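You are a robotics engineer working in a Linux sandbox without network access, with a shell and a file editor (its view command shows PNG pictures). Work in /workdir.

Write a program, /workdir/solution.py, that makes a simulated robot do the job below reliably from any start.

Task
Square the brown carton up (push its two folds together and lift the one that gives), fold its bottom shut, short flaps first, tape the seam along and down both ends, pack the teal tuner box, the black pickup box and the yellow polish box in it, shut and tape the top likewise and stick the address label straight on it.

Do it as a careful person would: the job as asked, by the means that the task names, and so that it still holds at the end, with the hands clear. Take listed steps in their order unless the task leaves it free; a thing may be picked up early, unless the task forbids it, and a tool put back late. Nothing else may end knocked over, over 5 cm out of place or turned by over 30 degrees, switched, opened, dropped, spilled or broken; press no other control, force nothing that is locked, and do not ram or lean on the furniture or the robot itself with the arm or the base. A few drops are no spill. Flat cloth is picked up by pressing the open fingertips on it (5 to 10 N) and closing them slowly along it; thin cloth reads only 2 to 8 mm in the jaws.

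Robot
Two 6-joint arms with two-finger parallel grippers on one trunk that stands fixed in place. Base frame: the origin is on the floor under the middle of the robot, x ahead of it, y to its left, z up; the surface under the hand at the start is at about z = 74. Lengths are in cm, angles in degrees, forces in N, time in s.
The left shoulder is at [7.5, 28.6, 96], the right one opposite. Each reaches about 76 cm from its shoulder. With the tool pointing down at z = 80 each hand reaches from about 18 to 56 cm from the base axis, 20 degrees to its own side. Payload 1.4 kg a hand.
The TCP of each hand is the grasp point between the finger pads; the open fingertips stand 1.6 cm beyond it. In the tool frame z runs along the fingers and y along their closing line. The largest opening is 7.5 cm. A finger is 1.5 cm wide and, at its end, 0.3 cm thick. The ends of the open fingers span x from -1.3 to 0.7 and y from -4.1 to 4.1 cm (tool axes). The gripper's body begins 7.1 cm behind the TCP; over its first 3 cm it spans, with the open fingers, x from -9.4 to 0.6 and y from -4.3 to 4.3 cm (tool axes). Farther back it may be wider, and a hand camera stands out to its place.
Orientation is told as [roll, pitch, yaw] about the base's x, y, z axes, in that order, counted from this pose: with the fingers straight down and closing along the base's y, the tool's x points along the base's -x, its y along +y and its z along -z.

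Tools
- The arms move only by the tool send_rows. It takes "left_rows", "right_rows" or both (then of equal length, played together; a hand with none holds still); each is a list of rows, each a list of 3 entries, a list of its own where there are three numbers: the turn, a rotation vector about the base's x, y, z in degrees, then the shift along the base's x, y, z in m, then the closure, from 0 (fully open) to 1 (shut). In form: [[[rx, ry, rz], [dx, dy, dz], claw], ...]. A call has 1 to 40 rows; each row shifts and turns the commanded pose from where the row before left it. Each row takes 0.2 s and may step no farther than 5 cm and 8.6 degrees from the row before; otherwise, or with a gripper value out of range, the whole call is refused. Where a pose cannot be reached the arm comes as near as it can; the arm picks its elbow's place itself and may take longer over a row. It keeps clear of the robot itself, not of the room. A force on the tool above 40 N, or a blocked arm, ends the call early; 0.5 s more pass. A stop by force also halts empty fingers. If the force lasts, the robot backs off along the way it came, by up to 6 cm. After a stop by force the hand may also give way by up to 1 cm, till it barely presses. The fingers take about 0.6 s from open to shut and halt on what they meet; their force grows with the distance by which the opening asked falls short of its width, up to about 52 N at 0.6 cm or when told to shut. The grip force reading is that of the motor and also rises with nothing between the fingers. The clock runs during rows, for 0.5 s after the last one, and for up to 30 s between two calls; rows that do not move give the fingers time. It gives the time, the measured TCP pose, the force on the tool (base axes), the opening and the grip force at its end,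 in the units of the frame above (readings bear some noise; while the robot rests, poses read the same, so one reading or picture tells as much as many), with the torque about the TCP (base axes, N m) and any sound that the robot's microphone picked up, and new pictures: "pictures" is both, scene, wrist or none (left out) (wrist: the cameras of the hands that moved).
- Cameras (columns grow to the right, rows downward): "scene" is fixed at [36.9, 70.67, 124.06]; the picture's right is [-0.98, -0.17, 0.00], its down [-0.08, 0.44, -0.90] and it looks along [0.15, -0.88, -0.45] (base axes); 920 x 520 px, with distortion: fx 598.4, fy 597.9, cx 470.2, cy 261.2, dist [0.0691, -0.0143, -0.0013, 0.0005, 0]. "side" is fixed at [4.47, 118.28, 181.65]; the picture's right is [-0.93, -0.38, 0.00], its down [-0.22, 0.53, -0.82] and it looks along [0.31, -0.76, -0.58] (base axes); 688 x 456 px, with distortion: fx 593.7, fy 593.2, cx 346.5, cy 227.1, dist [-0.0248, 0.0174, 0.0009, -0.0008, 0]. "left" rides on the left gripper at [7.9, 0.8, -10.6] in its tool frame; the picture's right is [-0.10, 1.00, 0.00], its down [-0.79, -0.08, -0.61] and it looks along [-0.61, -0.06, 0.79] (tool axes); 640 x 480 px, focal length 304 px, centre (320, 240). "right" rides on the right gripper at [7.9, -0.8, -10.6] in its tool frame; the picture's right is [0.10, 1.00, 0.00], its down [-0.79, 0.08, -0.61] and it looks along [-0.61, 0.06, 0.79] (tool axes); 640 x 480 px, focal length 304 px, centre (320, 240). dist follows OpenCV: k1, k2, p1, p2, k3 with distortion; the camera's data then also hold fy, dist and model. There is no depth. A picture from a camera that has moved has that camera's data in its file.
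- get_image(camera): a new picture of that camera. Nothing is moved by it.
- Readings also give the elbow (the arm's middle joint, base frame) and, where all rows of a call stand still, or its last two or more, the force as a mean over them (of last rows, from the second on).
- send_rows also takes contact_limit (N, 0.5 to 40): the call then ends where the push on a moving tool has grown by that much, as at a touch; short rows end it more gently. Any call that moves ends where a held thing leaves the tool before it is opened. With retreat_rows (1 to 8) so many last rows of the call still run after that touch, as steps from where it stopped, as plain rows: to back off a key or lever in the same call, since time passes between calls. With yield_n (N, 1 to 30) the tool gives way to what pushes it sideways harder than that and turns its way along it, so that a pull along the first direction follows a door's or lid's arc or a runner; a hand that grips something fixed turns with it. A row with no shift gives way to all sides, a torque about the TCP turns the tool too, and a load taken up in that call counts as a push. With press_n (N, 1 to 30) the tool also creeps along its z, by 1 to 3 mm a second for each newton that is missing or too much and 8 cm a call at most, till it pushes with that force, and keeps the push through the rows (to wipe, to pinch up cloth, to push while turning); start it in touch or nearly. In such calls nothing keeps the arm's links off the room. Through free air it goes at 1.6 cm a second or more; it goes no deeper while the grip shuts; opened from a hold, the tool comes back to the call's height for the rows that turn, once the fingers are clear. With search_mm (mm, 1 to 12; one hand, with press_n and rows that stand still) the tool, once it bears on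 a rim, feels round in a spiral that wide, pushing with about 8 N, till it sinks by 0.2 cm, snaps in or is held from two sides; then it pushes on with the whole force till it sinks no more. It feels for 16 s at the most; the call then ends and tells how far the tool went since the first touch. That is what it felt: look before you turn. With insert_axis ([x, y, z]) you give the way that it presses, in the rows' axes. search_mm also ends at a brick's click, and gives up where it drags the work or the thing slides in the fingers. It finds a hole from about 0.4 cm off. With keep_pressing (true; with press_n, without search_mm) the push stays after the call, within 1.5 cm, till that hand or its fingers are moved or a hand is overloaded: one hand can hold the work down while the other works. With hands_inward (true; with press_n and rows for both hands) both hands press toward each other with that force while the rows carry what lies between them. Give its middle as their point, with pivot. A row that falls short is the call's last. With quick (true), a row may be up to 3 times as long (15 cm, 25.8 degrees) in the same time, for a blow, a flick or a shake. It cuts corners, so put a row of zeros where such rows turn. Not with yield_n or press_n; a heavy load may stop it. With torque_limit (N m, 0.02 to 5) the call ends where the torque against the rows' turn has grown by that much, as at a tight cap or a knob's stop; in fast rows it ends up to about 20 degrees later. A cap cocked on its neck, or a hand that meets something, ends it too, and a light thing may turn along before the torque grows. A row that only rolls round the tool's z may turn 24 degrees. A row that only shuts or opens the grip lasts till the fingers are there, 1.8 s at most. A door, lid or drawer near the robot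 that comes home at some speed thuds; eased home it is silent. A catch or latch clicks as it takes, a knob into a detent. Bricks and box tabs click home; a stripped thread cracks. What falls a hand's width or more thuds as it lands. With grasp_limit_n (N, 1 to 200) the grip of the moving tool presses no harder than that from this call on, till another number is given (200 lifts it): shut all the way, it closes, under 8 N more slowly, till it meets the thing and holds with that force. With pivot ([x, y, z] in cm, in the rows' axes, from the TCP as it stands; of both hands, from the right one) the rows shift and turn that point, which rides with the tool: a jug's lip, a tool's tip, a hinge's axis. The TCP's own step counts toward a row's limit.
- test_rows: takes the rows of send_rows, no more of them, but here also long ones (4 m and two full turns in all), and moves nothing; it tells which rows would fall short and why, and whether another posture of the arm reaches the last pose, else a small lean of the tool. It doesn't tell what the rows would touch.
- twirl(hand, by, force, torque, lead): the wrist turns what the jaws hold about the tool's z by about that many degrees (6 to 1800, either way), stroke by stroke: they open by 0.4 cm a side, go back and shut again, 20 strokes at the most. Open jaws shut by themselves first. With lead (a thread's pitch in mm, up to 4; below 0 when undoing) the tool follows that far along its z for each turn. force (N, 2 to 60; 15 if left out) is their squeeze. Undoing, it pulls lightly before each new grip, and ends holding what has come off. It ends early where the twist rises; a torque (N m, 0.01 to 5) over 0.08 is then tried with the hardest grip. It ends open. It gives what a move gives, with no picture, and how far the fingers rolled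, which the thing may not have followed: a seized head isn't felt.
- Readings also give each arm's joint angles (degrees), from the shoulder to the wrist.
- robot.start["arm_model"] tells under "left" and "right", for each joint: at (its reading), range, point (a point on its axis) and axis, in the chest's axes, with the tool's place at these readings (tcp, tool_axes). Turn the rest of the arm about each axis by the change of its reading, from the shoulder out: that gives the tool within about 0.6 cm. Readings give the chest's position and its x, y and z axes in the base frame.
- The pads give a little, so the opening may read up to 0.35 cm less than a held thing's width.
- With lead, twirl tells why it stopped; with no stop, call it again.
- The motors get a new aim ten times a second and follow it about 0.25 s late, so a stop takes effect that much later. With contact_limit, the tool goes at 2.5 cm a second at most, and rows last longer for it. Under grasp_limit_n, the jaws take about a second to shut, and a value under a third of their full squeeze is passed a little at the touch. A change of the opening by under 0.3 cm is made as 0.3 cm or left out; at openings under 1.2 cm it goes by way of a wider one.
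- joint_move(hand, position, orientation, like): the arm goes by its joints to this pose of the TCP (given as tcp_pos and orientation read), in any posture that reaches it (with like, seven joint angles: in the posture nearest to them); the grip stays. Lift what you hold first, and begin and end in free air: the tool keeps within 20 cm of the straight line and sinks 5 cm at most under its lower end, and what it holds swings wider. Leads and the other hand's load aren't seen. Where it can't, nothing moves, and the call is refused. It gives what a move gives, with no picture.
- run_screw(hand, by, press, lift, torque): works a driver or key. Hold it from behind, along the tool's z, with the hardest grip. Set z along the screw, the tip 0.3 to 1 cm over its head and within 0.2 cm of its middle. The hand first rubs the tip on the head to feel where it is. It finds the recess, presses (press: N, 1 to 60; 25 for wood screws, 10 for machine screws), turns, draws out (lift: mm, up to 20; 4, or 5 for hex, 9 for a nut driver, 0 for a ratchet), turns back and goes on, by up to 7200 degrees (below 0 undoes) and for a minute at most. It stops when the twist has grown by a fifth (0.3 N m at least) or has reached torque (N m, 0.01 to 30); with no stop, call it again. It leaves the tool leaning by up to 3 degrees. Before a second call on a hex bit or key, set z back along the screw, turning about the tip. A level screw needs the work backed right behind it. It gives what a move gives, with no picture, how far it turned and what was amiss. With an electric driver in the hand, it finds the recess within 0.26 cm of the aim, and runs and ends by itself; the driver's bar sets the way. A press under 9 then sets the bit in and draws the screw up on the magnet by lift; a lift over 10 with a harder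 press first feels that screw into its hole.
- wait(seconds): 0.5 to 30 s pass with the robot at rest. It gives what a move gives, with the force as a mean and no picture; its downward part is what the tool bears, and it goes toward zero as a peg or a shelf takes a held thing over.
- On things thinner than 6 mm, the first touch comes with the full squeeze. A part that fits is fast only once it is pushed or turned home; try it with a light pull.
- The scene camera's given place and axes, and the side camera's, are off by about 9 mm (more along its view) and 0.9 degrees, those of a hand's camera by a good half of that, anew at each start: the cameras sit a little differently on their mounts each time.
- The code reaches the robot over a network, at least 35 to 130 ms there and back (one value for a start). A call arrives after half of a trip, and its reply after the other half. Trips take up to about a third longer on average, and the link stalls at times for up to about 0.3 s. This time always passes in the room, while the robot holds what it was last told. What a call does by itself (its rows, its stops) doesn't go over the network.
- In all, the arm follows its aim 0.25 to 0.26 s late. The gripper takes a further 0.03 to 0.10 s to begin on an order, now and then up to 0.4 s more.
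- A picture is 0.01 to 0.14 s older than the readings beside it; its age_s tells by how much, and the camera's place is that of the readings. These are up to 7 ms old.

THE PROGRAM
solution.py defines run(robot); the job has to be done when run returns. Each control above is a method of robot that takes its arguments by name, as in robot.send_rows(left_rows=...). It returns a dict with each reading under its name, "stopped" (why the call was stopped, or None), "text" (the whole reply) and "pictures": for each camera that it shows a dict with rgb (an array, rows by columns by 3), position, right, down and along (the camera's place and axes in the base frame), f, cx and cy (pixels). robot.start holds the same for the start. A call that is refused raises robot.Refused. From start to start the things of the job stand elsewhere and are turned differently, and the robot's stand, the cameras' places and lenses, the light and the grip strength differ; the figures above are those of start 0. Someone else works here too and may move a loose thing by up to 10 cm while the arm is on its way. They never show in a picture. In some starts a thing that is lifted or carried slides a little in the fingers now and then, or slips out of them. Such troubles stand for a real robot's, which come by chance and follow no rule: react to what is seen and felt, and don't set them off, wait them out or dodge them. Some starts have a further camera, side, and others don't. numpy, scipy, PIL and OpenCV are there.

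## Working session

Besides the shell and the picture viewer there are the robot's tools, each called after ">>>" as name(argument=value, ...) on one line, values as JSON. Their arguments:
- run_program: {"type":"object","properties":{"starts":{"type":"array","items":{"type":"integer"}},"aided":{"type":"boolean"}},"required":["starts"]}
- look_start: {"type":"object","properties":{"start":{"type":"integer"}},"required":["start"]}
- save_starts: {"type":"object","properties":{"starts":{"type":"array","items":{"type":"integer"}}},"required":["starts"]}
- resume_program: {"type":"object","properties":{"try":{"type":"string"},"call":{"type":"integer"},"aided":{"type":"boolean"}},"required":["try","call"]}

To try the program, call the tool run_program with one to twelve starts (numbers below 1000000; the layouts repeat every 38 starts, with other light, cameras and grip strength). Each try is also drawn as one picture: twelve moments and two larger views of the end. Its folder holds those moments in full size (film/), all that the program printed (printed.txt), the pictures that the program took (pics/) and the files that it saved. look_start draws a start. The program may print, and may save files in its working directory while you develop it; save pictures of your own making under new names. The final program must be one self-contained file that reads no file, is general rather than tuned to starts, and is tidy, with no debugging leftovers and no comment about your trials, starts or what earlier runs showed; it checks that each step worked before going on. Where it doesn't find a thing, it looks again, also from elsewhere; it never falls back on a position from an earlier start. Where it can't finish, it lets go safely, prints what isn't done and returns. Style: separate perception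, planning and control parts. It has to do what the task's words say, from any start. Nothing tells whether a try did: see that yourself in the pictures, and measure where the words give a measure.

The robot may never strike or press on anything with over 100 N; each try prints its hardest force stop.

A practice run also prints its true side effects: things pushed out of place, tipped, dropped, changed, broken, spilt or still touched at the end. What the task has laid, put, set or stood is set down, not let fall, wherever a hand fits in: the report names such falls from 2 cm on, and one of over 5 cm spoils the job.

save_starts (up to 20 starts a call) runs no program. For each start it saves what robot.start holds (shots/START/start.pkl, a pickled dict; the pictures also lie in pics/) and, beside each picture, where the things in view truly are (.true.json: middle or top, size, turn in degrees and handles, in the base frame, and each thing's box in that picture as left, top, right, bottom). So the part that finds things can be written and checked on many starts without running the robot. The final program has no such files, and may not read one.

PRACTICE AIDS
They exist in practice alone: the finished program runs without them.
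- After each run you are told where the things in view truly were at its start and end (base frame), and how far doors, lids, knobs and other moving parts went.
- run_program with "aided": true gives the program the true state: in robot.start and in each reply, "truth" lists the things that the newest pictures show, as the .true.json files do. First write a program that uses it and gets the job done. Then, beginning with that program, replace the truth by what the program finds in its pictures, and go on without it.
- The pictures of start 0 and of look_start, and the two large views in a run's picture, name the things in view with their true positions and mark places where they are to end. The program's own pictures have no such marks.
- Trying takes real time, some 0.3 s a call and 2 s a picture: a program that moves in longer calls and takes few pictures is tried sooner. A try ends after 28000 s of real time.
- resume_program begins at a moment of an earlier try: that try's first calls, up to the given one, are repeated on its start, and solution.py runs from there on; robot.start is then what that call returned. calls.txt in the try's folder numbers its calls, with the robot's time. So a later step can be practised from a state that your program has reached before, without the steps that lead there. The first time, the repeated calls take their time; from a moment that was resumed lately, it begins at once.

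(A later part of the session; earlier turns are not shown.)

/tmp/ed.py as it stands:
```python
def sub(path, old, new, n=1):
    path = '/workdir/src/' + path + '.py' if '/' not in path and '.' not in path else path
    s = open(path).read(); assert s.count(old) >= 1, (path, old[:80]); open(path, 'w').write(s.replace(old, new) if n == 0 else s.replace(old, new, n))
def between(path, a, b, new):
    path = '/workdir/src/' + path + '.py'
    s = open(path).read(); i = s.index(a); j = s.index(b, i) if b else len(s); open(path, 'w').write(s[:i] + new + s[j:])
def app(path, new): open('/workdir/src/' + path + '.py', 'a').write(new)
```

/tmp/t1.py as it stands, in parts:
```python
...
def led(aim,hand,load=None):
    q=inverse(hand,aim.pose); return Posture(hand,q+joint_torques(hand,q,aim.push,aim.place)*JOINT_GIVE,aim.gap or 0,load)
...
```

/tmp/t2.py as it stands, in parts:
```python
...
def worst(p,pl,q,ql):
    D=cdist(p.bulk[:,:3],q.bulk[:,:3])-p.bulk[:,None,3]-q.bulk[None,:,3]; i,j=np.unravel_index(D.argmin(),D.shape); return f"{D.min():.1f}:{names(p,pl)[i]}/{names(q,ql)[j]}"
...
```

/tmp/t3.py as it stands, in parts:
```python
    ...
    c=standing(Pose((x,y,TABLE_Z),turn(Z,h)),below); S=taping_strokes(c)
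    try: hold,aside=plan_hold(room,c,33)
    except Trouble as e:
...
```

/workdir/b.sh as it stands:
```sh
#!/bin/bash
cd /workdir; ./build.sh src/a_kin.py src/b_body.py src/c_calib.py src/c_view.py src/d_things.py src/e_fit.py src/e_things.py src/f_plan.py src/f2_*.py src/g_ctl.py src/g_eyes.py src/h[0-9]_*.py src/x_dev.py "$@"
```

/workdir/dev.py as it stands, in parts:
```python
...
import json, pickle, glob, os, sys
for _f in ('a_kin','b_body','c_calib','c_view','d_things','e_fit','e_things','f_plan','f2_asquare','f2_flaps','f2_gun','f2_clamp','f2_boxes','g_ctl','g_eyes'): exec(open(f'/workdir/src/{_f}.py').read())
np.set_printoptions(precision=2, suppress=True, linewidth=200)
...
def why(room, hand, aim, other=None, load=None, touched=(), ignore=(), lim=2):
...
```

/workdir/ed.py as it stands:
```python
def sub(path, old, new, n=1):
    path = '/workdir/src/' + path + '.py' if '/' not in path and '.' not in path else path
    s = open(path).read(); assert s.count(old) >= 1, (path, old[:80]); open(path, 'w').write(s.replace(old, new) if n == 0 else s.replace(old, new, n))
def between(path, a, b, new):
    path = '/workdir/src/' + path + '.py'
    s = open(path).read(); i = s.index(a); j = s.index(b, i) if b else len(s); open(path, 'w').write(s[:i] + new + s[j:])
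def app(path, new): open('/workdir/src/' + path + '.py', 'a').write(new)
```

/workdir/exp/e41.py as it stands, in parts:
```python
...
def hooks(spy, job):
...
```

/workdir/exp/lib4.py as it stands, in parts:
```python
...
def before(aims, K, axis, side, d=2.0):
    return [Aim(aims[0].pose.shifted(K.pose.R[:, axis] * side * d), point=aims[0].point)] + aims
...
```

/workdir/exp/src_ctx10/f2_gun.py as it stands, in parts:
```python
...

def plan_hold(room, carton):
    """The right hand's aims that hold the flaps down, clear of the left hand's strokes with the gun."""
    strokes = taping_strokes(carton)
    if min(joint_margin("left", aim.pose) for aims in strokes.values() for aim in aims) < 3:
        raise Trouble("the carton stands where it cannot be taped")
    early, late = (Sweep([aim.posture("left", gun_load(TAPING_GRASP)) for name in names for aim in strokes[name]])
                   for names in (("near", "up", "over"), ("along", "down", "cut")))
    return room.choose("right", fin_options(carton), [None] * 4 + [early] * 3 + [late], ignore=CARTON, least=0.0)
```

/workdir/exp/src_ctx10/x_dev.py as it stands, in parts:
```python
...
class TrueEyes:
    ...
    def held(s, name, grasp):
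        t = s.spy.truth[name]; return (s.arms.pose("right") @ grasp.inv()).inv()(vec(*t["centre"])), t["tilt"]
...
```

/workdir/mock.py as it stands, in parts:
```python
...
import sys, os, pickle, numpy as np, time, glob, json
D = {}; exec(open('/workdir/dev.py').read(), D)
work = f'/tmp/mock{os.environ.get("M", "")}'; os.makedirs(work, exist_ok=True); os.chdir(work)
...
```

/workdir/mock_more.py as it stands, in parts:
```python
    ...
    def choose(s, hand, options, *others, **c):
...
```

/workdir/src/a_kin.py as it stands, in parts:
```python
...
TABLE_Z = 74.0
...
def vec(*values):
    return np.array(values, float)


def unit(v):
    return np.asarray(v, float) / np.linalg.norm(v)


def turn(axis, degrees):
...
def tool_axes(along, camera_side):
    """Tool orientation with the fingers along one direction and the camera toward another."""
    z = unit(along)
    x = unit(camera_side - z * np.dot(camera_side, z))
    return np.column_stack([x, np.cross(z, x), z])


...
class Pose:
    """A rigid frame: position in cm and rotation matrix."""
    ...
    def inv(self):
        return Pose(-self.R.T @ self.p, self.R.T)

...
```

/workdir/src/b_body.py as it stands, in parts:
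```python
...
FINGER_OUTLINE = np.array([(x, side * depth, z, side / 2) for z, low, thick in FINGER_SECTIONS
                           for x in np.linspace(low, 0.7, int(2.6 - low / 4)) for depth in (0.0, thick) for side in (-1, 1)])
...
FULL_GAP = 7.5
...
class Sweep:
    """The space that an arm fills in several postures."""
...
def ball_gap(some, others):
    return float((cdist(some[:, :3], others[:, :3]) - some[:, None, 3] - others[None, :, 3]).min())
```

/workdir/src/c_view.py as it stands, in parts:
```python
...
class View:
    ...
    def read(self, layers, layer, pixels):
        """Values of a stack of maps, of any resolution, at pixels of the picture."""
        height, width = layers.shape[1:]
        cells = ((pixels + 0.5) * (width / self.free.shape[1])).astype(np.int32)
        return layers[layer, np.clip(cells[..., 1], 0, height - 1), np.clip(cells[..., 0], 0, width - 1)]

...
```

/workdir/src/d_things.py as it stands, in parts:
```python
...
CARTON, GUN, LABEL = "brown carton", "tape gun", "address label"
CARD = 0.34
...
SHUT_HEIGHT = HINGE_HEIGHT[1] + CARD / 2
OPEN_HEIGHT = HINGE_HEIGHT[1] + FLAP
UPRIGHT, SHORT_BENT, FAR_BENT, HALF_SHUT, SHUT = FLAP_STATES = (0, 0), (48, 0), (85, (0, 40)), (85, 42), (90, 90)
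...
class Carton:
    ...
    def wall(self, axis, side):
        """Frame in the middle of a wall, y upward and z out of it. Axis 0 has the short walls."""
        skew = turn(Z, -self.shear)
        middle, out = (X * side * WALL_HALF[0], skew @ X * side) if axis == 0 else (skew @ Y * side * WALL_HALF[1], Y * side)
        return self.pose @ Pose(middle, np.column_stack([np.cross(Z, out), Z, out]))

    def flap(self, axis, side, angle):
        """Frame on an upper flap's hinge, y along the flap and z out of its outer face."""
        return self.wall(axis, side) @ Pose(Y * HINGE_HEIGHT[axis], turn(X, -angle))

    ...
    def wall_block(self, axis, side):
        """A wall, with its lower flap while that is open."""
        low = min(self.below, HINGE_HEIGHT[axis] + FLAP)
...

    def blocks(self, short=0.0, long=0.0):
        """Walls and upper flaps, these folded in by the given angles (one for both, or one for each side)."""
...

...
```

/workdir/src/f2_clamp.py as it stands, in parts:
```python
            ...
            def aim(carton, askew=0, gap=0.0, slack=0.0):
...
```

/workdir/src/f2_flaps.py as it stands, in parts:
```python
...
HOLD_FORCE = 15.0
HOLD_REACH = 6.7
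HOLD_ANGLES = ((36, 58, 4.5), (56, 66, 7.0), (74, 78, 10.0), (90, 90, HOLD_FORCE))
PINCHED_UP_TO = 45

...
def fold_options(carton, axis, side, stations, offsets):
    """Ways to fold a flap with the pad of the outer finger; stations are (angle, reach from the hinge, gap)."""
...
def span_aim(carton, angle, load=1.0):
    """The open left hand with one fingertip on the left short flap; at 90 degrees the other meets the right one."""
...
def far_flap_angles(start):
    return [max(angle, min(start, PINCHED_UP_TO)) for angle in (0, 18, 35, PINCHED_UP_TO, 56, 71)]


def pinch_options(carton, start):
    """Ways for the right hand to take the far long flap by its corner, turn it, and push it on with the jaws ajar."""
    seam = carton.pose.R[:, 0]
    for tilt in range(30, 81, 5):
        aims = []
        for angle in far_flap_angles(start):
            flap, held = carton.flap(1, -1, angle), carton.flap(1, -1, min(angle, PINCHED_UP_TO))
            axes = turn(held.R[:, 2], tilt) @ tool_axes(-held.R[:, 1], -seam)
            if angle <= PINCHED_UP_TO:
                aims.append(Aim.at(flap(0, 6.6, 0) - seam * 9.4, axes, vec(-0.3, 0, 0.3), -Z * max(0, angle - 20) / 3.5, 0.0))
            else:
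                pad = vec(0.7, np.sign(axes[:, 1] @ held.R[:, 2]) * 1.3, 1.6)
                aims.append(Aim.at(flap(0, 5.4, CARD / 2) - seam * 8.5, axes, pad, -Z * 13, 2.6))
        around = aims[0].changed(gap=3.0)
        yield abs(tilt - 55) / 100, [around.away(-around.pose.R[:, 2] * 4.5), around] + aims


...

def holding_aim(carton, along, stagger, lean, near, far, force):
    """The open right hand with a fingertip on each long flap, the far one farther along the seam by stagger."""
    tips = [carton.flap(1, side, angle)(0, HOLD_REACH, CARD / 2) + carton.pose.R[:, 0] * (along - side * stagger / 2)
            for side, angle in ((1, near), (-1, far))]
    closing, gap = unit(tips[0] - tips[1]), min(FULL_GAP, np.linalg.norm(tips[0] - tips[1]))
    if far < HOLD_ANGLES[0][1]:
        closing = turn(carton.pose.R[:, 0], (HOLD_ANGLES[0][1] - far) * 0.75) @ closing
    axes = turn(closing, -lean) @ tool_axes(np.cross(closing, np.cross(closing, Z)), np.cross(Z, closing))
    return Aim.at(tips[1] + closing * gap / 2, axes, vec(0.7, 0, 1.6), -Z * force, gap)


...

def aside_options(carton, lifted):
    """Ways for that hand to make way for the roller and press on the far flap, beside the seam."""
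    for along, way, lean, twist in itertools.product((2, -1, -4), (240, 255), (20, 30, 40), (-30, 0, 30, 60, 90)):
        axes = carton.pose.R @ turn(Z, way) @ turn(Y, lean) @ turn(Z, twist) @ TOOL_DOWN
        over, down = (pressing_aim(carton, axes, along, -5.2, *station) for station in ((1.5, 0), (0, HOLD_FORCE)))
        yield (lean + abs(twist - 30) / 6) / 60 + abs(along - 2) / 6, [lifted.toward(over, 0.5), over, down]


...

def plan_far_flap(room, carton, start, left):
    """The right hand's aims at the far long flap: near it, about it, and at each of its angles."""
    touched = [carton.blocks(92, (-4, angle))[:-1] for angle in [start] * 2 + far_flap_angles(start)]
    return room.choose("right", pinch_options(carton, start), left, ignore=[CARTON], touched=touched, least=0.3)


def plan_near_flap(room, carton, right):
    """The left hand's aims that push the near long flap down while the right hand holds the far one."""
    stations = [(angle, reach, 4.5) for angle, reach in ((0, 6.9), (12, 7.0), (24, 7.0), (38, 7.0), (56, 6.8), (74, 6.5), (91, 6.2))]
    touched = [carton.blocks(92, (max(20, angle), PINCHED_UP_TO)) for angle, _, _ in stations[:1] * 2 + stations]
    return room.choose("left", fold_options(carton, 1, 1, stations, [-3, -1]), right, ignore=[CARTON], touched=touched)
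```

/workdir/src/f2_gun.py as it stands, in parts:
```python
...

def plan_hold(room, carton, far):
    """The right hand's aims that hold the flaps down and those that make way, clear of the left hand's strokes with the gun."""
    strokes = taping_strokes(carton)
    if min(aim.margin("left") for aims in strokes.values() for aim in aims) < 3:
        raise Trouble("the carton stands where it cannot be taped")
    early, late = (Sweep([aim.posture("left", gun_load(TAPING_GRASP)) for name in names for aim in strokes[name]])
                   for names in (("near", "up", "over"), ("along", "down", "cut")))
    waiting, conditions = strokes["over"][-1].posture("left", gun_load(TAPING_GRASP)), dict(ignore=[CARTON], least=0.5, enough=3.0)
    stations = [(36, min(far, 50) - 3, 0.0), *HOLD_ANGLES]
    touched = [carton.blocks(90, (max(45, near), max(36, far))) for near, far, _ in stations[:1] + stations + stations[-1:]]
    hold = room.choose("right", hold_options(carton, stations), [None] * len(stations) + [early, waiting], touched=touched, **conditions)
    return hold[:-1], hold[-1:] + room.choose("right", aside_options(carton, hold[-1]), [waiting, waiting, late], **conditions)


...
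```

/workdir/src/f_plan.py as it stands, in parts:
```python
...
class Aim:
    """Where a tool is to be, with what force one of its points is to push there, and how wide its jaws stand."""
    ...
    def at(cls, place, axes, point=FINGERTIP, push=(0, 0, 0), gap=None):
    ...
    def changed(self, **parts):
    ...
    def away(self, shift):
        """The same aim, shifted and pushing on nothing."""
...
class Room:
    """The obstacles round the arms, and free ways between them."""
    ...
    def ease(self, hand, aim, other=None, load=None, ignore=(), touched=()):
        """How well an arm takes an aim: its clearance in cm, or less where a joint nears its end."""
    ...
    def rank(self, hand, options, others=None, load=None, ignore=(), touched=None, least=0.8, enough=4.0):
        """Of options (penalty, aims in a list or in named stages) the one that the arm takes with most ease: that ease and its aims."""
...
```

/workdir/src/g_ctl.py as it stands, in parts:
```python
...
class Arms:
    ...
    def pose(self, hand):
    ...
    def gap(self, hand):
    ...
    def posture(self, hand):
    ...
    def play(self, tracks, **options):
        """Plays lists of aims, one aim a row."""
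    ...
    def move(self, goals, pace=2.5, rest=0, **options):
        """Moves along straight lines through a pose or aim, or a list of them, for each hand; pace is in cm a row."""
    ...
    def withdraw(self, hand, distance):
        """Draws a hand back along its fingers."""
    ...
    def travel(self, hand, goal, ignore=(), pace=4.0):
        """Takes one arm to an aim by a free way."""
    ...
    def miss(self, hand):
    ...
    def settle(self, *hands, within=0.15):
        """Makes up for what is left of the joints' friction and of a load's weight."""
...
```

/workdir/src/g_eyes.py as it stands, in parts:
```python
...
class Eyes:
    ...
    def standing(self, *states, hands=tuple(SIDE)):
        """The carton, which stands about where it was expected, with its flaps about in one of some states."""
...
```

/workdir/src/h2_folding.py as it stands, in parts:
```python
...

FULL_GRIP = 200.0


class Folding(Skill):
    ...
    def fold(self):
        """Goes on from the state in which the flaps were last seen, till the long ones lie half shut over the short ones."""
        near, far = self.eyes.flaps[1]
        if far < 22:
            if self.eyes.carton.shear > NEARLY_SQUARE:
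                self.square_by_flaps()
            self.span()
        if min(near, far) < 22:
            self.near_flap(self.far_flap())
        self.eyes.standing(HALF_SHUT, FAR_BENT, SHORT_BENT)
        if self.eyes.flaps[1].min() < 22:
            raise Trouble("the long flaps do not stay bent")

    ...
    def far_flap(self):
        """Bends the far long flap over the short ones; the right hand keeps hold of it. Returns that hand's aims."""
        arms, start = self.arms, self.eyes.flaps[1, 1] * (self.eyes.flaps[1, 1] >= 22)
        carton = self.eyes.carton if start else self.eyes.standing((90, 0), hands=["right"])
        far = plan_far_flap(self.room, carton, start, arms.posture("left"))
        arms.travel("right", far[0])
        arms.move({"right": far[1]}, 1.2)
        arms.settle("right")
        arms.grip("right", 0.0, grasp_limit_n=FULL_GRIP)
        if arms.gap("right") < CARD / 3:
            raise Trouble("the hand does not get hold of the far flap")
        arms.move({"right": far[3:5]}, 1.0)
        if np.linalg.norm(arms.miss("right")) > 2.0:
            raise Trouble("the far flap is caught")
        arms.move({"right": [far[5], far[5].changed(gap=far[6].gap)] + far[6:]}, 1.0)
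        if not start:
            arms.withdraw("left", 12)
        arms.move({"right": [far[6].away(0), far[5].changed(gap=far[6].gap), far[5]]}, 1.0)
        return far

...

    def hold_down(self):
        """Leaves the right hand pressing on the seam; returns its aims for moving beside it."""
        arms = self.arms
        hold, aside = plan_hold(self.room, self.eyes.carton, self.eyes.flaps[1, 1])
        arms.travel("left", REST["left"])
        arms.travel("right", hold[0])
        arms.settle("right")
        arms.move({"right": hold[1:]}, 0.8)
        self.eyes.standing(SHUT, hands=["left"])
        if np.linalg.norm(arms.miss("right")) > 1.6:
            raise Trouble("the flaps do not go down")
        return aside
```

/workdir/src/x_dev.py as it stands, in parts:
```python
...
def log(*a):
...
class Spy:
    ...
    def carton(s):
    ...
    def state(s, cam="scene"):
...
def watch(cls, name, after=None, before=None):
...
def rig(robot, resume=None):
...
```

```bash
cd /workdir && cat > /tmp/t4.py <<'E'
exec(open('/workdir/dev.py').read())
room=Room()
def far_flap_angles(start): return [max(angle, min(start, PINCHED_UP_TO)) for angle in (0, 18, 35, PINCHED_UP_TO, 56, 73, 91)]
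for x,y,h in ((43.5,-1,38),(42,-3.5,34),(41,2,38),(38.5,2,43),(37.6,2.6,40),(43.5,2,33)):
  for below in (OPEN_HEIGHT,SHUT_HEIGHT):
    c=standing(Pose((x,y,TABLE_Z),turn(Z,h)),below); left=span_aim(c,92).posture('left')
    touched = [c.blocks(92, (-4, angle))[:-1] for angle in [0] * 2 + far_flap_angles(0)]
    e,far=room.rank("right", pinch_options(c, 0), left, ignore=[CARTON], touched=touched, least=-3)
    print((x,y,h),below,'a',round(e,1),[round(room.ease('right',a,left,ignore=[CARTON],touched=t),1) for a,t in zip(far,touched)], why(room,'right',far[-1],left,touched=touched[-1],lim=1.0))
    stations = [(angle, reach, 4.5) for angle, reach in ((0, 6.9), (12, 7.0), (24, 7.0), (38, 7.0), (56, 6.8), (74, 6.5), (91, 6.2))]
    touched = [c.blocks(92, (max(20, angle), PINCHED_UP_TO)) for angle, _, _ in stations[:1] * 2 + stations]
    e0=room.rank("left", fold_options(c, 1, 1, stations, [-3, -1]), far[5].posture('right'), ignore=[CARTON], touched=touched,least=-3)[0]
    e,near=room.rank("left", fold_options(c, 1, 1, stations, [-3, -1]), [far[5].posture('right')]*8+[Sweep([a.posture('right') for a in far[5:]])], ignore=[CARTON], touched=touched,least=-3)
    print('      b',round(e0,1),round(e,1))
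E
OMP_NUM_THREADS=1 python3 /tmp/t4.py | sed "s/np.float64//g; s/[()']//g"
```

```text
43.5, -1, 38 13.2 a 0.2 [3.7, 3.5, 3.6, 3.5, 3.4, 2.3, 0.3, 0.4, 0.2] {t2: 0.1, 55, t3: -0.1, 1, t5: -0.0, 175}
      b 1.8 1.8
43.5, -1, 38 5.27 a 0.2 [3.6, 3.5, 3.6, 3.4, 3.3, 2.2, 0.2, 0.3, 0.2] {t2: 0.1, 55, t3: -0.1, 1, t5: -0.0, 175}
      b 1.8 1.8
42, -3.5, 34 13.2 a 0.2 [3.7, 3.5, 3.6, 3.5, 3.4, 2.2, 0.2, 0.3, 0.2] {t2: 0.1, 53, t3: -0.1, 1, t5: -0.0, 175}
      b 1.8 1.7
42, -3.5, 34 5.27 a 0.2 [3.6, 3.5, 3.5, 3.4, 3.3, 2.1, 0.2, 0.3, 0.2] {t2: 0.1, 53, t3: -0.1, 1, t5: -0.0, 175}
      b 1.8 1.8
41, 2, 38 13.2 a 0.3 [3.7, 3.5, 3.6, 3.5, 3.4, 2.3, 0.3, 0.4, 0.3] {t2: 0.1, 55, t3: -0.1, 1, t5: -0.0, 175}
      b 1.8 1.8
41, 2, 38 5.27 a 0.2 [3.6, 3.5, 3.6, 3.4, 3.3, 2.2, 0.2, 0.3, 0.2] {t2: 0.1, 55, t3: -0.1, 1, t5: -0.0, 175}
      b 1.8 1.8
38.5, 2, 43 13.2 a 0.2 [3.7, 3.5, 3.6, 3.5, 3.4, 2.3, 0.3, 0.3, 0.2] {t2: 0.1, 53, t3: -0.1, 1, t5: -0.0, 175}
      b 2.2 1.9
38.5, 2, 43 5.27 a 0.2 [3.6, 3.5, 3.6, 3.4, 3.3, 2.2, 0.2, 0.3, 0.2] {t2: 0.1, 55, t3: -0.1, 1, t5: -0.0, 175}
      b 2.0 1.9
37.6, 2.6, 40 13.2 a 0.3 [3.7, 3.5, 3.6, 3.5, 3.4, 2.3, 0.3, 0.4, 0.3] {t2: 0.1, 55, t3: -0.1, 1, t5: -0.0, 175}
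      b 2.1 1.8
37.6, 2.6, 40 5.27 a 0.2 [3.5, 3.5, 3.5, 3.4, 3.3, 2.2, 0.2, 0.3, 0.2] {t2: 0.1, 55, t3: -0.1, 1, t5: -0.0, 175}
      b 1.9 1.8
43.5, 2, 33 13.2 a 0.3 [3.7, 3.5, 3.6, 3.5, 3.4, 2.3, 0.3, 0.4, 0.3] {t2: 0.1, 55, t3: -0.1, 1, t5: -0.0, 175}
      b 2.1 1.7
43.5, 2, 33 5.27 a 0.3 [3.6, 3.5, 3.6, 3.5, 3.4, 2.3, 0.3, 0.4, 0.3] {t2: 0.1, 55, t3: -0.1, 1, t5: -0.0, 175}
      b 1.8 1.6
```

```bash
cd /workdir && cat > /tmp/p.py <<'E'
from ed import *
between('f2_flaps','def holding_aim(','def aside_options(carton, lifted):','''def holding_aim(carton, along, lean, stagger, angle, force):
    """The open right hand with a fingertip on each long flap, the far one farther along the seam by stagger."""
    near, far = (carton.flap(1, side, angle)(0, HOLD_REACH, CARD / 2) + carton.pose.R[:, 0] * (along - side * stagger / 2) for side in (1, -1))
    closing = unit(near - far)
    axes = turn(closing, -lean) @ tool_axes(-Z, np.cross(Z, closing))
    return Aim.at((near + far) / 2, axes, vec(0.7, 0, 1.6), -Z * force, min(FULL_GAP, np.linalg.norm(near - far)))


def hold_options(carton):
    """Ways to press both long flaps down together; the hand turns as they sink, to keep its arm beside the seam."""
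    for along, lean, stagger in itertools.product((5, 3, 7, 1), (42, 34, 48), (3.0, 3.8)):
        aims = [holding_aim(carton, along, lean, stagger * share, angle, force) for share, angle, force in HOLD_STATIONS]
        yield abs(along - 5) / 8 + abs(stagger - 3) / 2 + abs(lean - 42) / 30, [aims[0].away(Z * 4)] + aims + [aims[-1].away(Z * 1.5)]


''')
sub('f2_flaps','HOLD_ANGLES = ((36, 58, 4.5), (56, 66, 7.0), (74, 78, 10.0), (90, 90, HOLD_FORCE))\n','HOLD_STATIONS = ((0, 40, 0.0), (0, 58, 4.0), (0.4, 75, 9.0), (1, 90, HOLD_FORCE))\n')
sub('f2_flaps','(0, 18, 35, PINCHED_UP_TO, 56, 71)]','(0, 18, 35, PINCHED_UP_TO, 56, 71, 88)]')
sub('f2_flaps','''                pad = vec(0.7, np.sign(axes[:, 1] @ held.R[:, 2]) * 1.3, 1.6)
                aims.append(Aim.at(flap(0, 5.4, CARD / 2) - seam * 8.5, axes, pad, -Z * 13, 2.6))''','''                reach, gap = np.interp(angle, (56, 88), (5.4, 6.1)), np.interp(angle, (56, 88), (2.6, 2.1))
                pad = vec(0.7, np.sign(axes[:, 1] @ held.R[:, 2]) * gap / 2, 1.6)
                aims.append(Aim.at(flap(0, reach, CARD / 2) - seam * 8.2, axes, pad, -Z * 13, gap))''')
sub('f2_flaps','''ignore=[CARTON], touched=touched, least=0.3)''','''ignore=[CARTON], touched=touched, least=0.15)''')
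sub('f2_gun','def plan_hold(room, carton, far):','def plan_hold(room, carton):')
between('f2_gun','    stations = [(36, min(far','    return hold[:-1]','''    touched = [carton.blocks(90, max(45, angle)) for _, angle, _ in HOLD_STATIONS[:1] + HOLD_STATIONS + HOLD_STATIONS[-1:]]
    hold = room.choose("right", hold_options(carton), [None] * len(HOLD_STATIONS) + [early, waiting], touched=touched, **conditions)
''')
sub('h2_folding','plan_hold(self.room, self.eyes.carton, self.eyes.flaps[1, 1])','plan_hold(self.room, self.eyes.carton)')
sub('h2_folding','''        arms.move({"right": [far[6].away(0), far[5]''','''        arms.move({"right": [far[7].away(0), far[6].away(0), far[5]''')
sub('h2_folding','''        self.eyes.standing(SHUT, hands=["left"])
        if np.linalg.norm(arms.miss("right")) > 1.6:
''','''        before = self.eyes.carton.pose
        shift, spin = before.gap(self.eyes.standing(SHUT, hands=["left"]).pose)
        if np.linalg.norm(arms.miss("right")) > 1.6 or self.eyes.flaps[1].min() < 65 or shift > 1.5 or spin > 6:
''')
sub('h2_folding','FULL_GRIP = 200.0\n','FULL_GRIP = 200.0\nWELL_BENT = 35\n')
sub('h2_folding','if min(near, far) < 22:','if min(near, far) < WELL_BENT:')
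sub('h2_folding','if self.eyes.flaps[1].min() < 22:','if self.eyes.flaps[1].min() < WELL_BENT:')
E
python3 /tmp/p.py; cat > exp/e45.py <<'E'
TRIES = 1
def run(robot):
    spy, job = rig(robot, "078_start14/fold"); hooks(spy, job)
    watch(Arms, "withdraw", before=lambda a, hand, d: d == 12 and (log("   far pushed", job.eyes.carton.pose.R.T @ a.miss("right")), spy.state()))
    play(spy, job, "fold tape turn_over pack fold2 tape2 label tidy_up")
E
./b.sh exp/e41.py exp/e45.py && grep -n "== fold" runs/078_start14/log.txt; sed -i 's/plan_hold(room,c,33)/plan_hold(room,c)/' /tmp/t3.py; OMP_NUM_THREADS=1 python3 /tmp/t3.py | sed "s/np.float64//g; s/[()']//g" | awk 'NR%3!=0' | head -8
```

```text
111:== fold from call 116 cpu 38
43.5, -1, 38 13.2 [3.   0.   5.27] 4.8 [ 0.41  0.53 -0.74] [34, 46, 50, 49, 30] L 32
     [3.4:fore6/gun16, 3.1:fing/gun12, 1.5:fing/gun25, 1.8:fore7/fing, 2.0:fore8/fing, 2.4:fore8/gun16, 2.1:fore10/gun16]
43.5, -1, 38 5.27 [5.   0.   5.27] 4.8 [ 0.41  0.53 -0.74] [47, 56, 59, 56, 36] L 12
     [4.2:fore2/gun16, 4.6:fing/gun12, 2.9:fing/gun25, 2.5:fore6/gun17, 2.7:fore7/gun17, 3.2:fore8/gun16, 2.0:fore9/gun16]
42, -3.5, 34 13.2 [5.   0.   5.27] 4.8 [ 0.41  0.53 -0.74] [37, 49, 53, 53, 36] L 29
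     [3.5:fore2/gun16, 4.2:fore8/gun16, 3.1:fing/gun25, 2.5:fore7/fing, 2.5:fore8/fing, 2.8:fore8/gun16, 2.0:fore9/gun16]
42, -3.5, 34 5.27 [5.   0.   5.27] 4.2 [ 0.47  0.48 -0.74] [59, 69, 72, 72, 57] L 12
     [6.0:fore7/gun16, 4.2:fing/gun12, 2.5:fing/gun25, 2.9:fore6/gun16, 2.9:fore8/gun18, 3.4:fore8/gun16, 1.9:fore10/gun16]
```

>>> resume_program(try="runs/078_start14", call=116, aided=true)

```text
start 14: the program ran to its end; ended at 289 s after 29 calls; force stops 0; side effects: none; picture: runs/080_start14/film.png
truly, at the start (base frame, cm): brown carton middle [47.8, 10.9, 74.2], turned -115.0 degrees; teal tuner box middle [43.5, -26.5, 76.0], turned -91.0 degrees; brown carton inside top [43.8, 12.8, 82.3], turned -115.0 degrees; black pickup box middle [33.6, -26.1, 75.7], turned -97.0 degrees; yellow polish box middle [52.6, -26.4, 75.7], turned 72.0 degrees; address label middle [63.3, -31.3, 81.5], turned -107.0 degrees; brown carton right wall middle [39.7, -6.3, 74.5], turned to 2.0 degrees (shut 90.0, open 0.0); brown carton back bottom flap middle [32.7, 0.3, 75.1], turned to 0.0 degrees (shut 90.0, open 0.0); brown carton front bottom flap middle [39.5, 14.8, 74.2], turned to 0.0 degrees (shut 90.0, open 0.0); brown carton left bottom flap middle [41.2, 17.3, 74.8], turned to 0.0 degrees (shut 90.0, open 0.0); brown carton right top flap middle [47.6, -10.1, 74.5], turned to -0.0 degrees (shut 90.0, open 0.0); brown carton back wall middle [41.0, -3.6, 75.1], turned to 178.0 degrees (shut 90.0, open 0.0); brown carton right bottom flap middle [31.8, -2.6, 74.5], turned to -0.0 degrees (shut 90.0, open 0.0); brown carton back top flap middle [49.2, -7.5, 75.1], turned to 0.0 degrees (shut 90.0, open 0.0); brown carton left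 wall middle [49.1, 13.6, 74.8], turned to 2.0 degrees (shut 90.0, open 0.0); brown carton front top flap middle [56.1, 7.0, 74.2], turned to 0.0 degrees (shut 90.0, open 0.0)
truly, at the end (base frame, cm): brown carton middle [37.7, 7.1, 87.1], turned -139.0 degrees; teal tuner box middle [43.5, -26.5, 76.0], turned -91.0 degrees; brown carton inside top [43.1, 1.0, 91.6], turned -139.0 degrees; black pickup box middle [33.6, -26.1, 75.7], turned -97.0 degrees; yellow polish box middle [52.6, -26.4, 75.7], turned 72.0 degrees; address label middle [63.3, -31.3, 81.5], turned -107.0 degrees; brown carton front bottom flap middle [37.6, 7.2, 96.3], turned to -1.4 degrees (shut 90.0, open 0.0); brown carton right bottom flap middle [37.0, -4.6, 94.0], turned to 58.2 degrees (shut 90.0, open 0.0); brown carton right wall middle [34.3, -6.7, 87.1], turned to 86.4 degrees (shut 90.0, open 0.0); brown carton back bottom flap middle [47.8, -5.9, 96.3], turned to -1.5 degrees (shut 90.0, open 0.0); red tape gun middle [47.4, 33.3, 76.9], turned -1.0 degrees; brown carton left bottom flap middle [48.5, 6.0, 94.2], turned to 54.5 degrees (shut 90.0, open 0.0); grey bar magnet middle [37.5, 48.5, 74.4], turned -90.0 degrees; brown carton back wall middle [47.7, -5.8, 87.1], turned to 93.6 degrees (shut 90.0, open 0.0); brown carton left wall middle [51.1, 8.0, 87.1], turned to 86.4 degrees (shut 90.0, open 0.0); brown carton right top flap middle [34.3, -6.7, 78.4], turned to -0.0 degrees (shut 90.0, open 0.0)
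truly, parts that move: brown carton right wall turns from 90 (shut) to 0 (open) degrees: 2 at the start, 2 to 135.1 on the way, 86.4 at the end; brown carton back bottom flap turns from 90 (shut) to 0 (open) degrees: 0 at the start, -2.1 to 0 on the way, -1.5 at the end; brown carton front bottom flap turns from 90 (shut) to 0 (open) degrees: 0 at the start, -1.5 to 0.1 on the way, -1.4 at the end; brown carton left bottom flap turns from 90 (shut) to 0 (open) degrees: 0 at the start, 0 to 94.2 on the way, 54.5 at the end; brown carton right top flap turns from 90 (shut) to 0 (open) degrees: -0 at the start, -0 to -0 on the way, -0 at the end; brown carton back wall turns from 90 (shut) to 0 (open) degrees: 178 at the start, 45 to 178 on the way, 93.6 at the end; brown carton right bottom flap turns from 90 (shut) to 0 (open) degrees: -0 at the start, -0 to 100.4 on the way, 58.2 at the end; brown carton back top flap turns from 90 (shut) to 0 (open) degrees: 0 at the start, -0.5 to 0.7 on the way, 0.7 at the end
trouble in fold the right hand has no room to work
```

```bash
cd /workdir && cat > /tmp/t4.py <<'E'
exec(open('/workdir/dev.py').read())
room=Room()
for x,y,h in ((43.5,-1,38),(38.5,2,43)):
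    c=standing(Pose((x,y,TABLE_Z),turn(Z,h)),OPEN_HEIGHT); left=span_aim(c,92).posture('left'); K=c.pose.inv()
    touched = [c.blocks(92, (-4, angle))[:-1] for angle in [0] * 2 + far_flap_angles(0)]
    for pen,far in pinch_options(c,0):
        print(round(pen,2),[round(room.ease('right',a,left,ignore=[CARTON],touched=t),1) for a,t in zip(far,touched)])
        if pen==0:
            for a,t in list(zip(far,touched))[5:]:
                w=why(room,'right',a,left,touched=t,lim=1.0); P=a.posture('right').outline
                print('    ',{k:(v,K(P[v[1],:3]).round(1)) if isinstance(v,tuple) else v for k,v in w.items()})
print(len(FINGER_OUTLINE))
E
OMP_NUM_THREADS=1 python3 /tmp/t4.py | sed "s/np.float64//g; s/[()']//g; s/array//g"
```

```text
0.25 [3.6, 2.9, 3.5, 0.7, -0.0, 0.0, -1.7, -1.6, -2.2]
0.2 [3.6, 3.1, 3.5, 1.3, 1.0, 0.9, -0.6, -0.5, -1.5]
0.15 [3.6, 3.4, 3.6, 1.9, 1.9, 1.6, 0.3, 0.2, -0.7]
0.1 [3.6, 3.5, 3.6, 2.5, 2.5, 2.2, 0.4, 0.2, -0.0]
0.05 [3.7, 3.5, 3.6, 3.0, 3.0, 2.3, 0.4, 0.3, -0.2]
0.0 [3.7, 3.5, 3.6, 3.5, 3.4, 2.3, 0.3, 0.4, -0.2]
     {}
     {t5: -0.1, 187, [-10.3,   8.8,  13. ]}
     {t3: 0.5, 7, [-8.2, -1. ,  5.3], t5: 0.1, 131, [-9. ,  8.9, 12.2]}
     {t2: 0.0, 67, [-11.3,   1.7,   4.7], t3: -0.1, 29, [-9.4,  0. ,  4.6], t5: -0.1, 115, [-8.9,  8.6, 10. ]}
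0.05 [3.7, 3.6, 3.6, 3.5, 3.5, 2.4, 0.8, 0.3, 0.1]
0.1 [3.6, 3.6, 3.6, 3.5, 3.5, 2.7, 1.0, 0.4, -0.2]
0.15 [3.6, 3.6, 3.6, 3.5, 3.4, 3.4, 1.7, 1.4, -0.1]
0.2 [3.5, 3.5, 3.6, 3.5, 3.4, 3.3, 2.7, 1.3, -0.3]
0.25 [3.5, 3.5, 3.5, 3.4, 3.3, 3.0, 2.5, 0.9, -0.6]
0.25 [3.6, 2.9, 3.5, 0.7, -0.0, 0.0, -1.7, -1.6, -2.2]
0.2 [3.6, 3.1, 3.5, 1.3, 1.0, 0.9, -0.6, -0.5, -1.5]
0.15 [3.6, 3.4, 3.6, 1.9, 1.9, 1.6, 0.3, 0.2, -0.7]
0.1 [3.6, 3.5, 3.6, 2.5, 2.5, 2.2, 0.4, 0.2, -0.0]
0.05 [3.7, 3.5, 3.6, 3.0, 3.0, 2.3, 0.4, 0.3, -0.2]
0.0 [3.7, 3.5, 3.6, 3.5, 3.4, 2.3, 0.3, 0.4, -0.3]
     {}
     {t5: -0.1, 187, [-10.3,   8.8,  13. ]}
     {t3: 0.5, 7, [-8.2, -1. ,  5.3], t5: 0.1, 131, [-9. ,  8.9, 12.2]}
     {t2: 0.0, 67, [-11.3,   1.7,   4.7], t3: -0.1, 29, [-9.4,  0. ,  4.6], t5: -0.1, 115, [-8.9,  8.6, 10. ]}
0.05 [3.7, 3.6, 3.6, 3.5, 3.5, 2.3, 0.8, 0.3, 0.0]
0.1 [3.6, 3.6, 3.6, 3.5, 3.4, 2.7, 1.0, 0.4, -0.3]
0.15 [3.6, 3.5, 3.6, 3.5, 3.4, 3.3, 1.7, 1.3, -0.1]
0.2 [3.5, 3.5, 3.5, 3.4, 3.3, 3.1, 2.7, 1.3, -0.4]
0.25 [3.2, 3.4, 3.5, 3.4, 2.7, 2.3, 2.1, 0.8, -0.7]
160
```

```bash
cd /workdir && cat > /tmp/p.py <<'E'
from ed import *
between('f2_flaps','def plan_far_flap(',None,'''def plan_far_flap(room, carton, start, left):
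    """The right hand's aims at the far long flap: near it, about it, and at each of its angles. The last come with the near flap down."""
    angles = [start] * 2 + far_flap_angles(start)
    touched = [carton.blocks(92, (-4, angle))[:-1] if angle <= PINCHED_UP_TO else [carton.wall_block(0, -1)] for angle in angles]
    others = [left if angle <= PINCHED_UP_TO else None for angle in angles]
    return room.choose("right", pinch_options(carton, start), others, ignore=[CARTON], touched=touched, least=0.2)


def plan_near_flap(room, carton, far):
    """The left hand's aims that push the near long flap down while the right hand holds the far one, and keep it down after."""
    stations = [(angle, reach, 4.5) for angle, reach in ((0, 6.9), (12, 7.0), (24, 7.0), (38, 7.0), (56, 6.8), (74, 6.5), (91, 6.2))]
    touched = [carton.blocks(92, (max(20, angle), PINCHED_UP_TO)) for angle, _, _ in stations[:1] * 2 + stations]
    right = [aim.posture("right") for aim in far]
    return room.choose("left", fold_options(carton, 1, 1, stations, [-3, -1]), right[:1] * 8 + [Sweep(right)], ignore=[CARTON], touched=touched)
''')
between('h2_folding','        arms.move({"right": [far[5], far[5].changed(gap=far[6].gap)] + far[6:]}, 1.0)','    def hold_down(self):','''        arms.move({"right": far[5]}, 1.0)
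        if not start:
            arms.withdraw("left", 12)
        return far

    def near_flap(self, far):
        """Bends the near long flap down while the right hand braces the carton by the far one, and then the far one too."""
        arms, carton = self.arms, self.eyes.standing(FAR_BENT, hands=["left"])
        near = plan_near_flap(self.room, carton, far[5:])
        arms.travel("left", near[0])
        arms.move({"left": near[1]}, 1.2)
        arms.settle("left")
        against = [far[5].changed(push=far[5].push - aim.push * vec(0.9, 0.9, 0)) for aim in near[2:]]
        arms.move({"left": near[2:], "right": against}, 0.8)
        arms.move({"left": near[-1].changed(push=-Z * 9), "right": [far[5].changed(gap=far[6].gap)] + far[6:]}, 0.8, rest=5)
        arms.move({"left": [aim.away(0) for aim in near[7:4:-1]] + [near[5].away(Z * 4 + carton.pose.R[:, 1] * 2)],
                   "right": [aim.away(0) for aim in (far[7], far[6], far[5].changed(gap=3.0))]}, 1.2)
        arms.withdraw("right", 5)

''')
E
python3 /tmp/p.py; cat > exp/e45.py <<'E'
TRIES = 1
def run(robot):
    spy, job = rig(robot, "078_start14/fold"); hooks(spy, job)
    watch(Arms, "move", lambda a, r, goals, pace=0, rest=0, **k: rest == 5 and (log("   far pushed", job.eyes.carton.pose.R.T @ a.miss("right")), spy.state()))
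    play(spy, job, "fold tape turn_over pack fold2 tape2 label tidy_up")
E
./b.sh exp/e41.py exp/e45.py; cat > /tmp/t4.py <<'E'
exec(open('/workdir/dev.py').read())
room=Room()
for x,y,h in ((43.5,-1,38),(42,-3.5,34),(41,2,38),(38.5,2,43),(37.6,2.6,40),(43.5,2,33)):
  for below in (OPEN_HEIGHT,SHUT_HEIGHT):
    c=standing(Pose((x,y,TABLE_Z),turn(Z,h)),below); left=span_aim(c,92).posture('left'); K=c.pose.inv()
    far=plan_far_flap(room,c,0,left); near=plan_near_flap(room,c,far[5:])
    print(K.R@far[5].pose.R[:,2],K.R@near[-1].pose.R[:,2],K(near[-1].place),[round(ball_gap(near[-1].posture('left').bulk,a.posture('right').bulk),1) for a in far[5:]],[round(ball_gap(a.posture('left').bulk,b.posture('right').bulk),1) for a,b in zip(near[7:4:-1],far[7:4:-1])])
E
OMP_NUM_THREADS=1 python3 /tmp/t4.py | sed "s/np.float64//g; s/[()']//g; s/array//g"
```

```text
[ 0.64 -0.54 -0.54] [-0.41 -0.71 -0.57] [-1.    1.97  5.16] [3.2, 1.1, 0.5, 0.6] [0.9, 0.6, 2.0]
[ 0.64 -0.54 -0.54] [-0.41 -0.71 -0.57] [-1.    1.97  5.16] [3.2, 1.1, 0.5, 0.6] [0.9, 0.6, 2.0]
[ 0.64 -0.54 -0.54] [-0.41 -0.71 -0.57] [-1.    1.97  5.16] [3.2, 1.1, 0.5, 0.6] [0.9, 0.4, 1.7]
[ 0.64 -0.54 -0.54] [-0.41 -0.71 -0.57] [-1.    1.97  5.16] [3.2, 1.1, 0.5, 0.6] [0.9, 0.4, 1.7]
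[ 0.64 -0.54 -0.54] [-0.41 -0.71 -0.57] [-1.    1.97  5.16] [3.2, 1.1, 0.5, 0.6] [0.9, 0.4, 1.6]
[ 0.64 -0.54 -0.54] [-0.41 -0.71 -0.57] [-1.    1.97  5.16] [3.2, 1.1, 0.5, 0.6] [0.9, 0.4, 1.6]
[ 0.64 -0.54 -0.54] [-0.41 -0.71 -0.57] [-1.    1.97  5.16] [3.2, 1.1, 0.5, 0.6] [0.9, 0.5, 1.8]
[ 0.64 -0.54 -0.54] [-0.41 -0.71 -0.57] [-1.    1.97  5.16] [3.2, 1.1, 0.5, 0.6] [0.9, 0.5, 1.8]
[ 0.64 -0.54 -0.54] [-0.41 -0.71 -0.57] [-1.    1.97  5.16] [3.2, 1.1, 0.5, 0.6] [0.9, 0.3, 1.4]
[ 0.77 -0.45 -0.45] [-0.41 -0.58 -0.71] [-1.    1.97  5.16] [2.8, 1.5, 1.5, 2.1] [2.6, 3.7, 5.0]Traceback (most recent call last):
  File "/tmp/t4.py", line 6, in <module>
    far=plan_far_flap(room,c,0,left); near=plan_near_flap(room,c,far[5:])
                                           ~~~~~~~~~~~~~~^^^^^^^^^^^^^^^^
  File "<string>", line 128, in plan_near_flap
  File "<string>", line 132, in choose
Trouble: the left hand has no room to work
```

```bash
cd /workdir && cat > /tmp/t4.py <<'E'
exec(open('/tmp/t2.py').read().split('for x,y,h in ((43.5')[0])
for x,y,h in ((43.5,-1,38),(37.6,2.6,40)):
    c=standing(Pose((x,y,TABLE_Z),turn(Z,h)),SHUT_HEIGHT); left=span_aim(c,92).posture('left'); K=c.pose.inv()
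    stations = [(angle, reach, 4.5) for angle, reach in ((0, 6.9), (12, 7.0), (24, 7.0), (38, 7.0), (56, 6.8), (74, 6.5), (91, 6.2))]
    touched = [c.blocks(92, (max(20, angle), PINCHED_UP_TO)) for angle, _, _ in stations[:1] * 2 + stations]
    for pen,far in list(pinch_options(c,0))[5::2]:
      for offs in (-3,-1,2):
        right=[a.posture('right') for a in far[5:]]
        e,near=room.rank("left", fold_options(c, 1, 1, stations, [offs]), right[:1] * 8 + [Sweep(right)], ignore=[CARTON], touched=touched,least=-2)
        print(round(pen,2),offs,round(e,1),K.R@near[-1].pose.R[:,2],K.R@near[-1].pose.R[:,0],[worst(near[-1].posture('left'),None,a.posture('right'),None) for a in far[6:]],worst(led(near[-1],'left'),None,led(far[-1],'right'),None))
E
OMP_NUM_THREADS=1 python3 /tmp/t4.py | sed "s/np.float64//g; s/[()']//g; s/array//g"
```

```text
0.0 -3 1.3 [-0.41 -0.58 -0.71] [-0.91  0.26  0.31] [0.9:hand3/hand0, 1.0:hand3/hand0, 1.6:hand3/hand0] 3.0:hand3/hand0
0.0 -1 1.8 [-0.41 -0.58 -0.71] [-0.91  0.26  0.31] [2.5:hand3/hand0, 2.5:hand3/hand0, 3.1:hand3/hand0] 4.4:hand3/hand0
0.0 2 2.7 [-0.26 -0.59 -0.76] [-0.96  0.16  0.21] [2.7:hand3/hand0, 2.7:hand3/hand0, 3.3:hand3/hand0] 4.7:hand3/hand0
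0.1 -3 1.8 [-0.41 -0.58 -0.71] [-0.91  0.26  0.31] [2.6:fing/fing, 2.4:fing/fing, 2.8:fing/fing] 5.2:hand3/hand0
0.1 -1 2.6 [-0.26 -0.61 -0.75] [-0.96  0.17  0.2 ] [2.4:hand3/hand0, 2.4:hand3/hand0, 3.0:hand3/hand0] 4.7:hand3/hand0
0.1 2 3.0 [-0.21 -0.62 -0.76] [-0.98  0.13  0.16] [4.0:hand3/hand0, 4.0:hand3/hand0, 4.5:hand3/hand0] 6.1:hand3/hand0
0.2 -3 2.6 [-0.21 -0.62 -0.76] [-0.98  0.13  0.16] [2.1:hand3/hand0, 2.2:hand3/hand0, 2.8:fing/fing] 4.8:hand3/hand0
0.2 -1 3.0 [-0.21 -0.62 -0.76] [-0.98  0.13  0.16] [3.7:hand3/hand0, 3.7:hand3/hand0, 4.2:hand3/hand0] 6.1:hand3/hand0
0.2 2 3.5 [ 0.   -0.63 -0.77] [-1.  0. -0.] [3.8:hand3/hand0, 3.8:hand3/hand0, 4.2:hand3/hand0] 6.0:hand3/hand0
0.0 -3 1.3 [-0.41 -0.58 -0.71] [-0.91  0.26  0.31] [0.9:hand3/hand0, 1.0:hand3/hand0, 1.6:hand3/hand0] 2.7:hand3/hand0
0.0 -1 1.8 [-0.41 -0.58 -0.71] [-0.91  0.26  0.31] [2.5:hand3/hand0, 2.5:hand3/hand0, 3.1:hand3/hand0] 4.1:hand3/hand0
0.0 2 2.7 [-0.26 -0.61 -0.75] [-0.96  0.17  0.2 ] [2.8:hand3/hand0, 2.8:hand3/hand0, 3.3:hand3/hand0] 4.4:hand3/hand0
0.1 -3 1.9 [-0.39 -0.58 -0.71] [-0.92  0.25  0.3 ] [2.6:fing/fing, 2.4:fing/fing, 2.8:fing/fing] 4.6:hand3/hand0
0.1 -1 2.7 [-0.26 -0.61 -0.75] [-0.96  0.17  0.2 ] [2.4:hand3/hand0, 2.4:hand3/hand0, 3.0:hand3/hand0] 4.3:hand3/hand0
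0.1 2 3.0 [-0.21 -0.62 -0.76] [-0.98  0.13  0.16] [4.0:hand3/hand0, 4.0:hand3/hand0, 4.5:hand3/hand0] 5.8:hand3/hand0
0.2 -3 2.7 [-0.41 -0.58 -0.71] [ 0.91 -0.26 -0.31] [2.4:hand0/hand0, 2.4:hand0/hand0, 2.8:hand0/hand0] 4.2:hand0/hand0
0.2 -1 3.0 [-0.21 -0.62 -0.76] [-0.98  0.13  0.16] [3.7:hand3/hand0, 3.7:hand3/hand0, 4.2:hand3/hand0] 5.8:hand3/hand0
0.2 2 3.5 [ 0.   -0.63 -0.77] [-1. -0.  0.] [3.8:hand3/hand0, 3.8:hand3/hand0, 4.2:hand3/hand0] 5.6:hand3/hand0
```

```bash
cd /workdir && cat > /tmp/p.py <<'E'
from ed import *
sub('f2_flaps','''                reach, gap = np.interp(angle, (56, 88), (5.4, 6.1)), np.interp(angle, (56, 88), (2.6, 2.1))
''','''                reach, gap, along = (np.interp(angle, (56, 88), ends) for ends in ((5.4, 6.1), (2.6, 2.1), (8.5, 7.6)))
''')
sub('f2_flaps','- seam * 8.2, axes','- seam * along, axes')
sub('f2_flaps','for tilt in range(30, 81, 5):','for tilt in range(50, 76, 5):')
sub('f2_flaps','abs(tilt - 55) / 100','abs(tilt - 60) / 20')
sub('f2_flaps','else [carton.wall_block(0, -1)] for','else [] for')
sub('f2_flaps','touched=touched, least=0.2)','touched=touched, enough=2.5)')
sub('f2_flaps','stations, [-3, -1]), right','stations, [-1, 1, 3]), right')
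E
python3 /tmp/p.py; ./b.sh exp/e41.py exp/e45.py; cat > /tmp/t4.py <<'E'
exec(open('/workdir/dev.py').read())
room=Room()
for x,y,h in ((43.5,-1,38),(42,-3.5,34),(41,2,38),(38.5,2,43),(37.6,2.6,40),(43.5,2,33)):
  for below in (OPEN_HEIGHT,SHUT_HEIGHT):
    c=standing(Pose((x,y,TABLE_Z),turn(Z,h)),below); left=span_aim(c,92).posture('left'); K=c.pose.inv()
    far=plan_far_flap(room,c,0,left); near=plan_near_flap(room,c,far[5:])
    print(K.R@far[5].pose.R[:,2],K.R@near[-1].pose.R[:,2],K(near[-1].place),[round(ball_gap(near[-1].posture('left').bulk,a.posture('right').bulk),1) for a in far[5:]],[round(ball_gap(a.posture('left').bulk,b.posture('right').bulk),1) for a,b in zip(near[7:4:-1],far[7:4:-1])])
E
OMP_NUM_THREADS=1 python3 /tmp/t4.py | sed "s/np.float64//g; s/[()']//g; s/array//g"
```

```text
[ 0.87 -0.35 -0.35] [-0.21 -0.6  -0.77] [3.   1.97 5.16] [4.7, 4.0, 3.7, 3.8] [4.5, 5.7, 7.0]
[ 0.87 -0.35 -0.35] [-0.21 -0.62 -0.76] [3.   1.97 5.16] [4.9, 4.1, 3.7, 3.8] [4.5, 5.7, 6.8]
[ 0.87 -0.35 -0.35] [-0.21 -0.6  -0.77] [3.   1.97 5.16] [4.7, 4.0, 3.7, 3.8] [4.5, 5.7, 7.0]
[ 0.87 -0.35 -0.35] [-0.21 -0.62 -0.76] [3.   1.97 5.16] [4.9, 4.1, 3.7, 3.8] [4.5, 5.7, 6.8]
[ 0.87 -0.35 -0.35] [-0.21 -0.6  -0.77] [3.   1.97 5.16] [4.7, 4.0, 3.7, 3.8] [4.5, 5.7, 7.0]
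[ 0.82 -0.41 -0.41] [-0.21 -0.62 -0.76] [3.   1.97 5.16] [3.9, 3.0, 2.6, 2.7] [3.5, 4.7, 5.9]
[ 0.87 -0.35 -0.35] [-0.21 -0.6  -0.77] [3.   1.97 5.16] [4.7, 4.0, 3.7, 3.8] [4.5, 5.7, 7.0]
[ 0.82 -0.41 -0.41] [-0.21 -0.62 -0.76] [3.   1.97 5.16] [3.9, 3.0, 2.6, 2.7] [3.5, 4.7, 5.9]
[ 0.87 -0.35 -0.35] [-0.21 -0.6  -0.77] [3.   1.97 5.16] [4.7, 4.0, 3.7, 3.8] [4.5, 5.7, 7.0]
[ 0.82 -0.41 -0.41] [-0.21 -0.62 -0.76] [3.   1.97 5.16] [3.9, 3.0, 2.6, 2.7] [3.5, 4.7, 5.9]
[ 0.87 -0.35 -0.35] [-0.21 -0.57 -0.79] [3.   1.97 5.16] [4.6, 4.0, 3.7, 3.8] [4.5, 5.7, 7.4]
[ 0.87 -0.35 -0.35] [-0.21 -0.6  -0.77] [3.   1.97 5.16] [4.7, 4.0, 3.7, 3.8] [4.5, 5.7, 7.0]
```

```bash
cd /workdir && cat > /tmp/p.py <<'E'
from ed import *
sub('f2_flaps','''    return room.choose("left", fold_options(carton, 1, 1, stations, [-1, 1, 3]), right[:1] * 8 + [Sweep(right)], ignore=[CARTON], touched=touched)''','''    options = fold_options(carton, 1, 1, stations, [-1, 1, 3])
    return room.choose("left", options, right[:1] * 8 + [Sweep(right)], ignore=[CARTON], touched=touched, enough=2.5)''')
E
python3 /tmp/p.py; ./b.sh exp/e41.py exp/e45.py; OMP_NUM_THREADS=1 python3 /tmp/t4.py | sed "s/np.float64//g; s/[()']//g; s/array//g" | head -4
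```

```text
[ 0.87 -0.35 -0.35] [-0.21 -0.6  -0.77] [1.   1.97 5.16] [3.0, 2.2, 1.9, 2.2] [2.9, 4.2, 5.7]
[ 0.87 -0.35 -0.35] [-0.21 -0.62 -0.76] [1.   1.97 5.16] [3.2, 2.3, 2.0, 2.1] [2.9, 4.2, 5.3]
[ 0.87 -0.35 -0.35] [-0.21 -0.6  -0.77] [1.   1.97 5.16] [3.0, 2.2, 1.9, 2.2] [2.9, 4.2, 5.7]
[ 0.87 -0.35 -0.35] [-0.21 -0.62 -0.76] [1.   1.97 5.16] [3.2, 2.3, 2.0, 2.1] [2.9, 4.2, 5.3]
```

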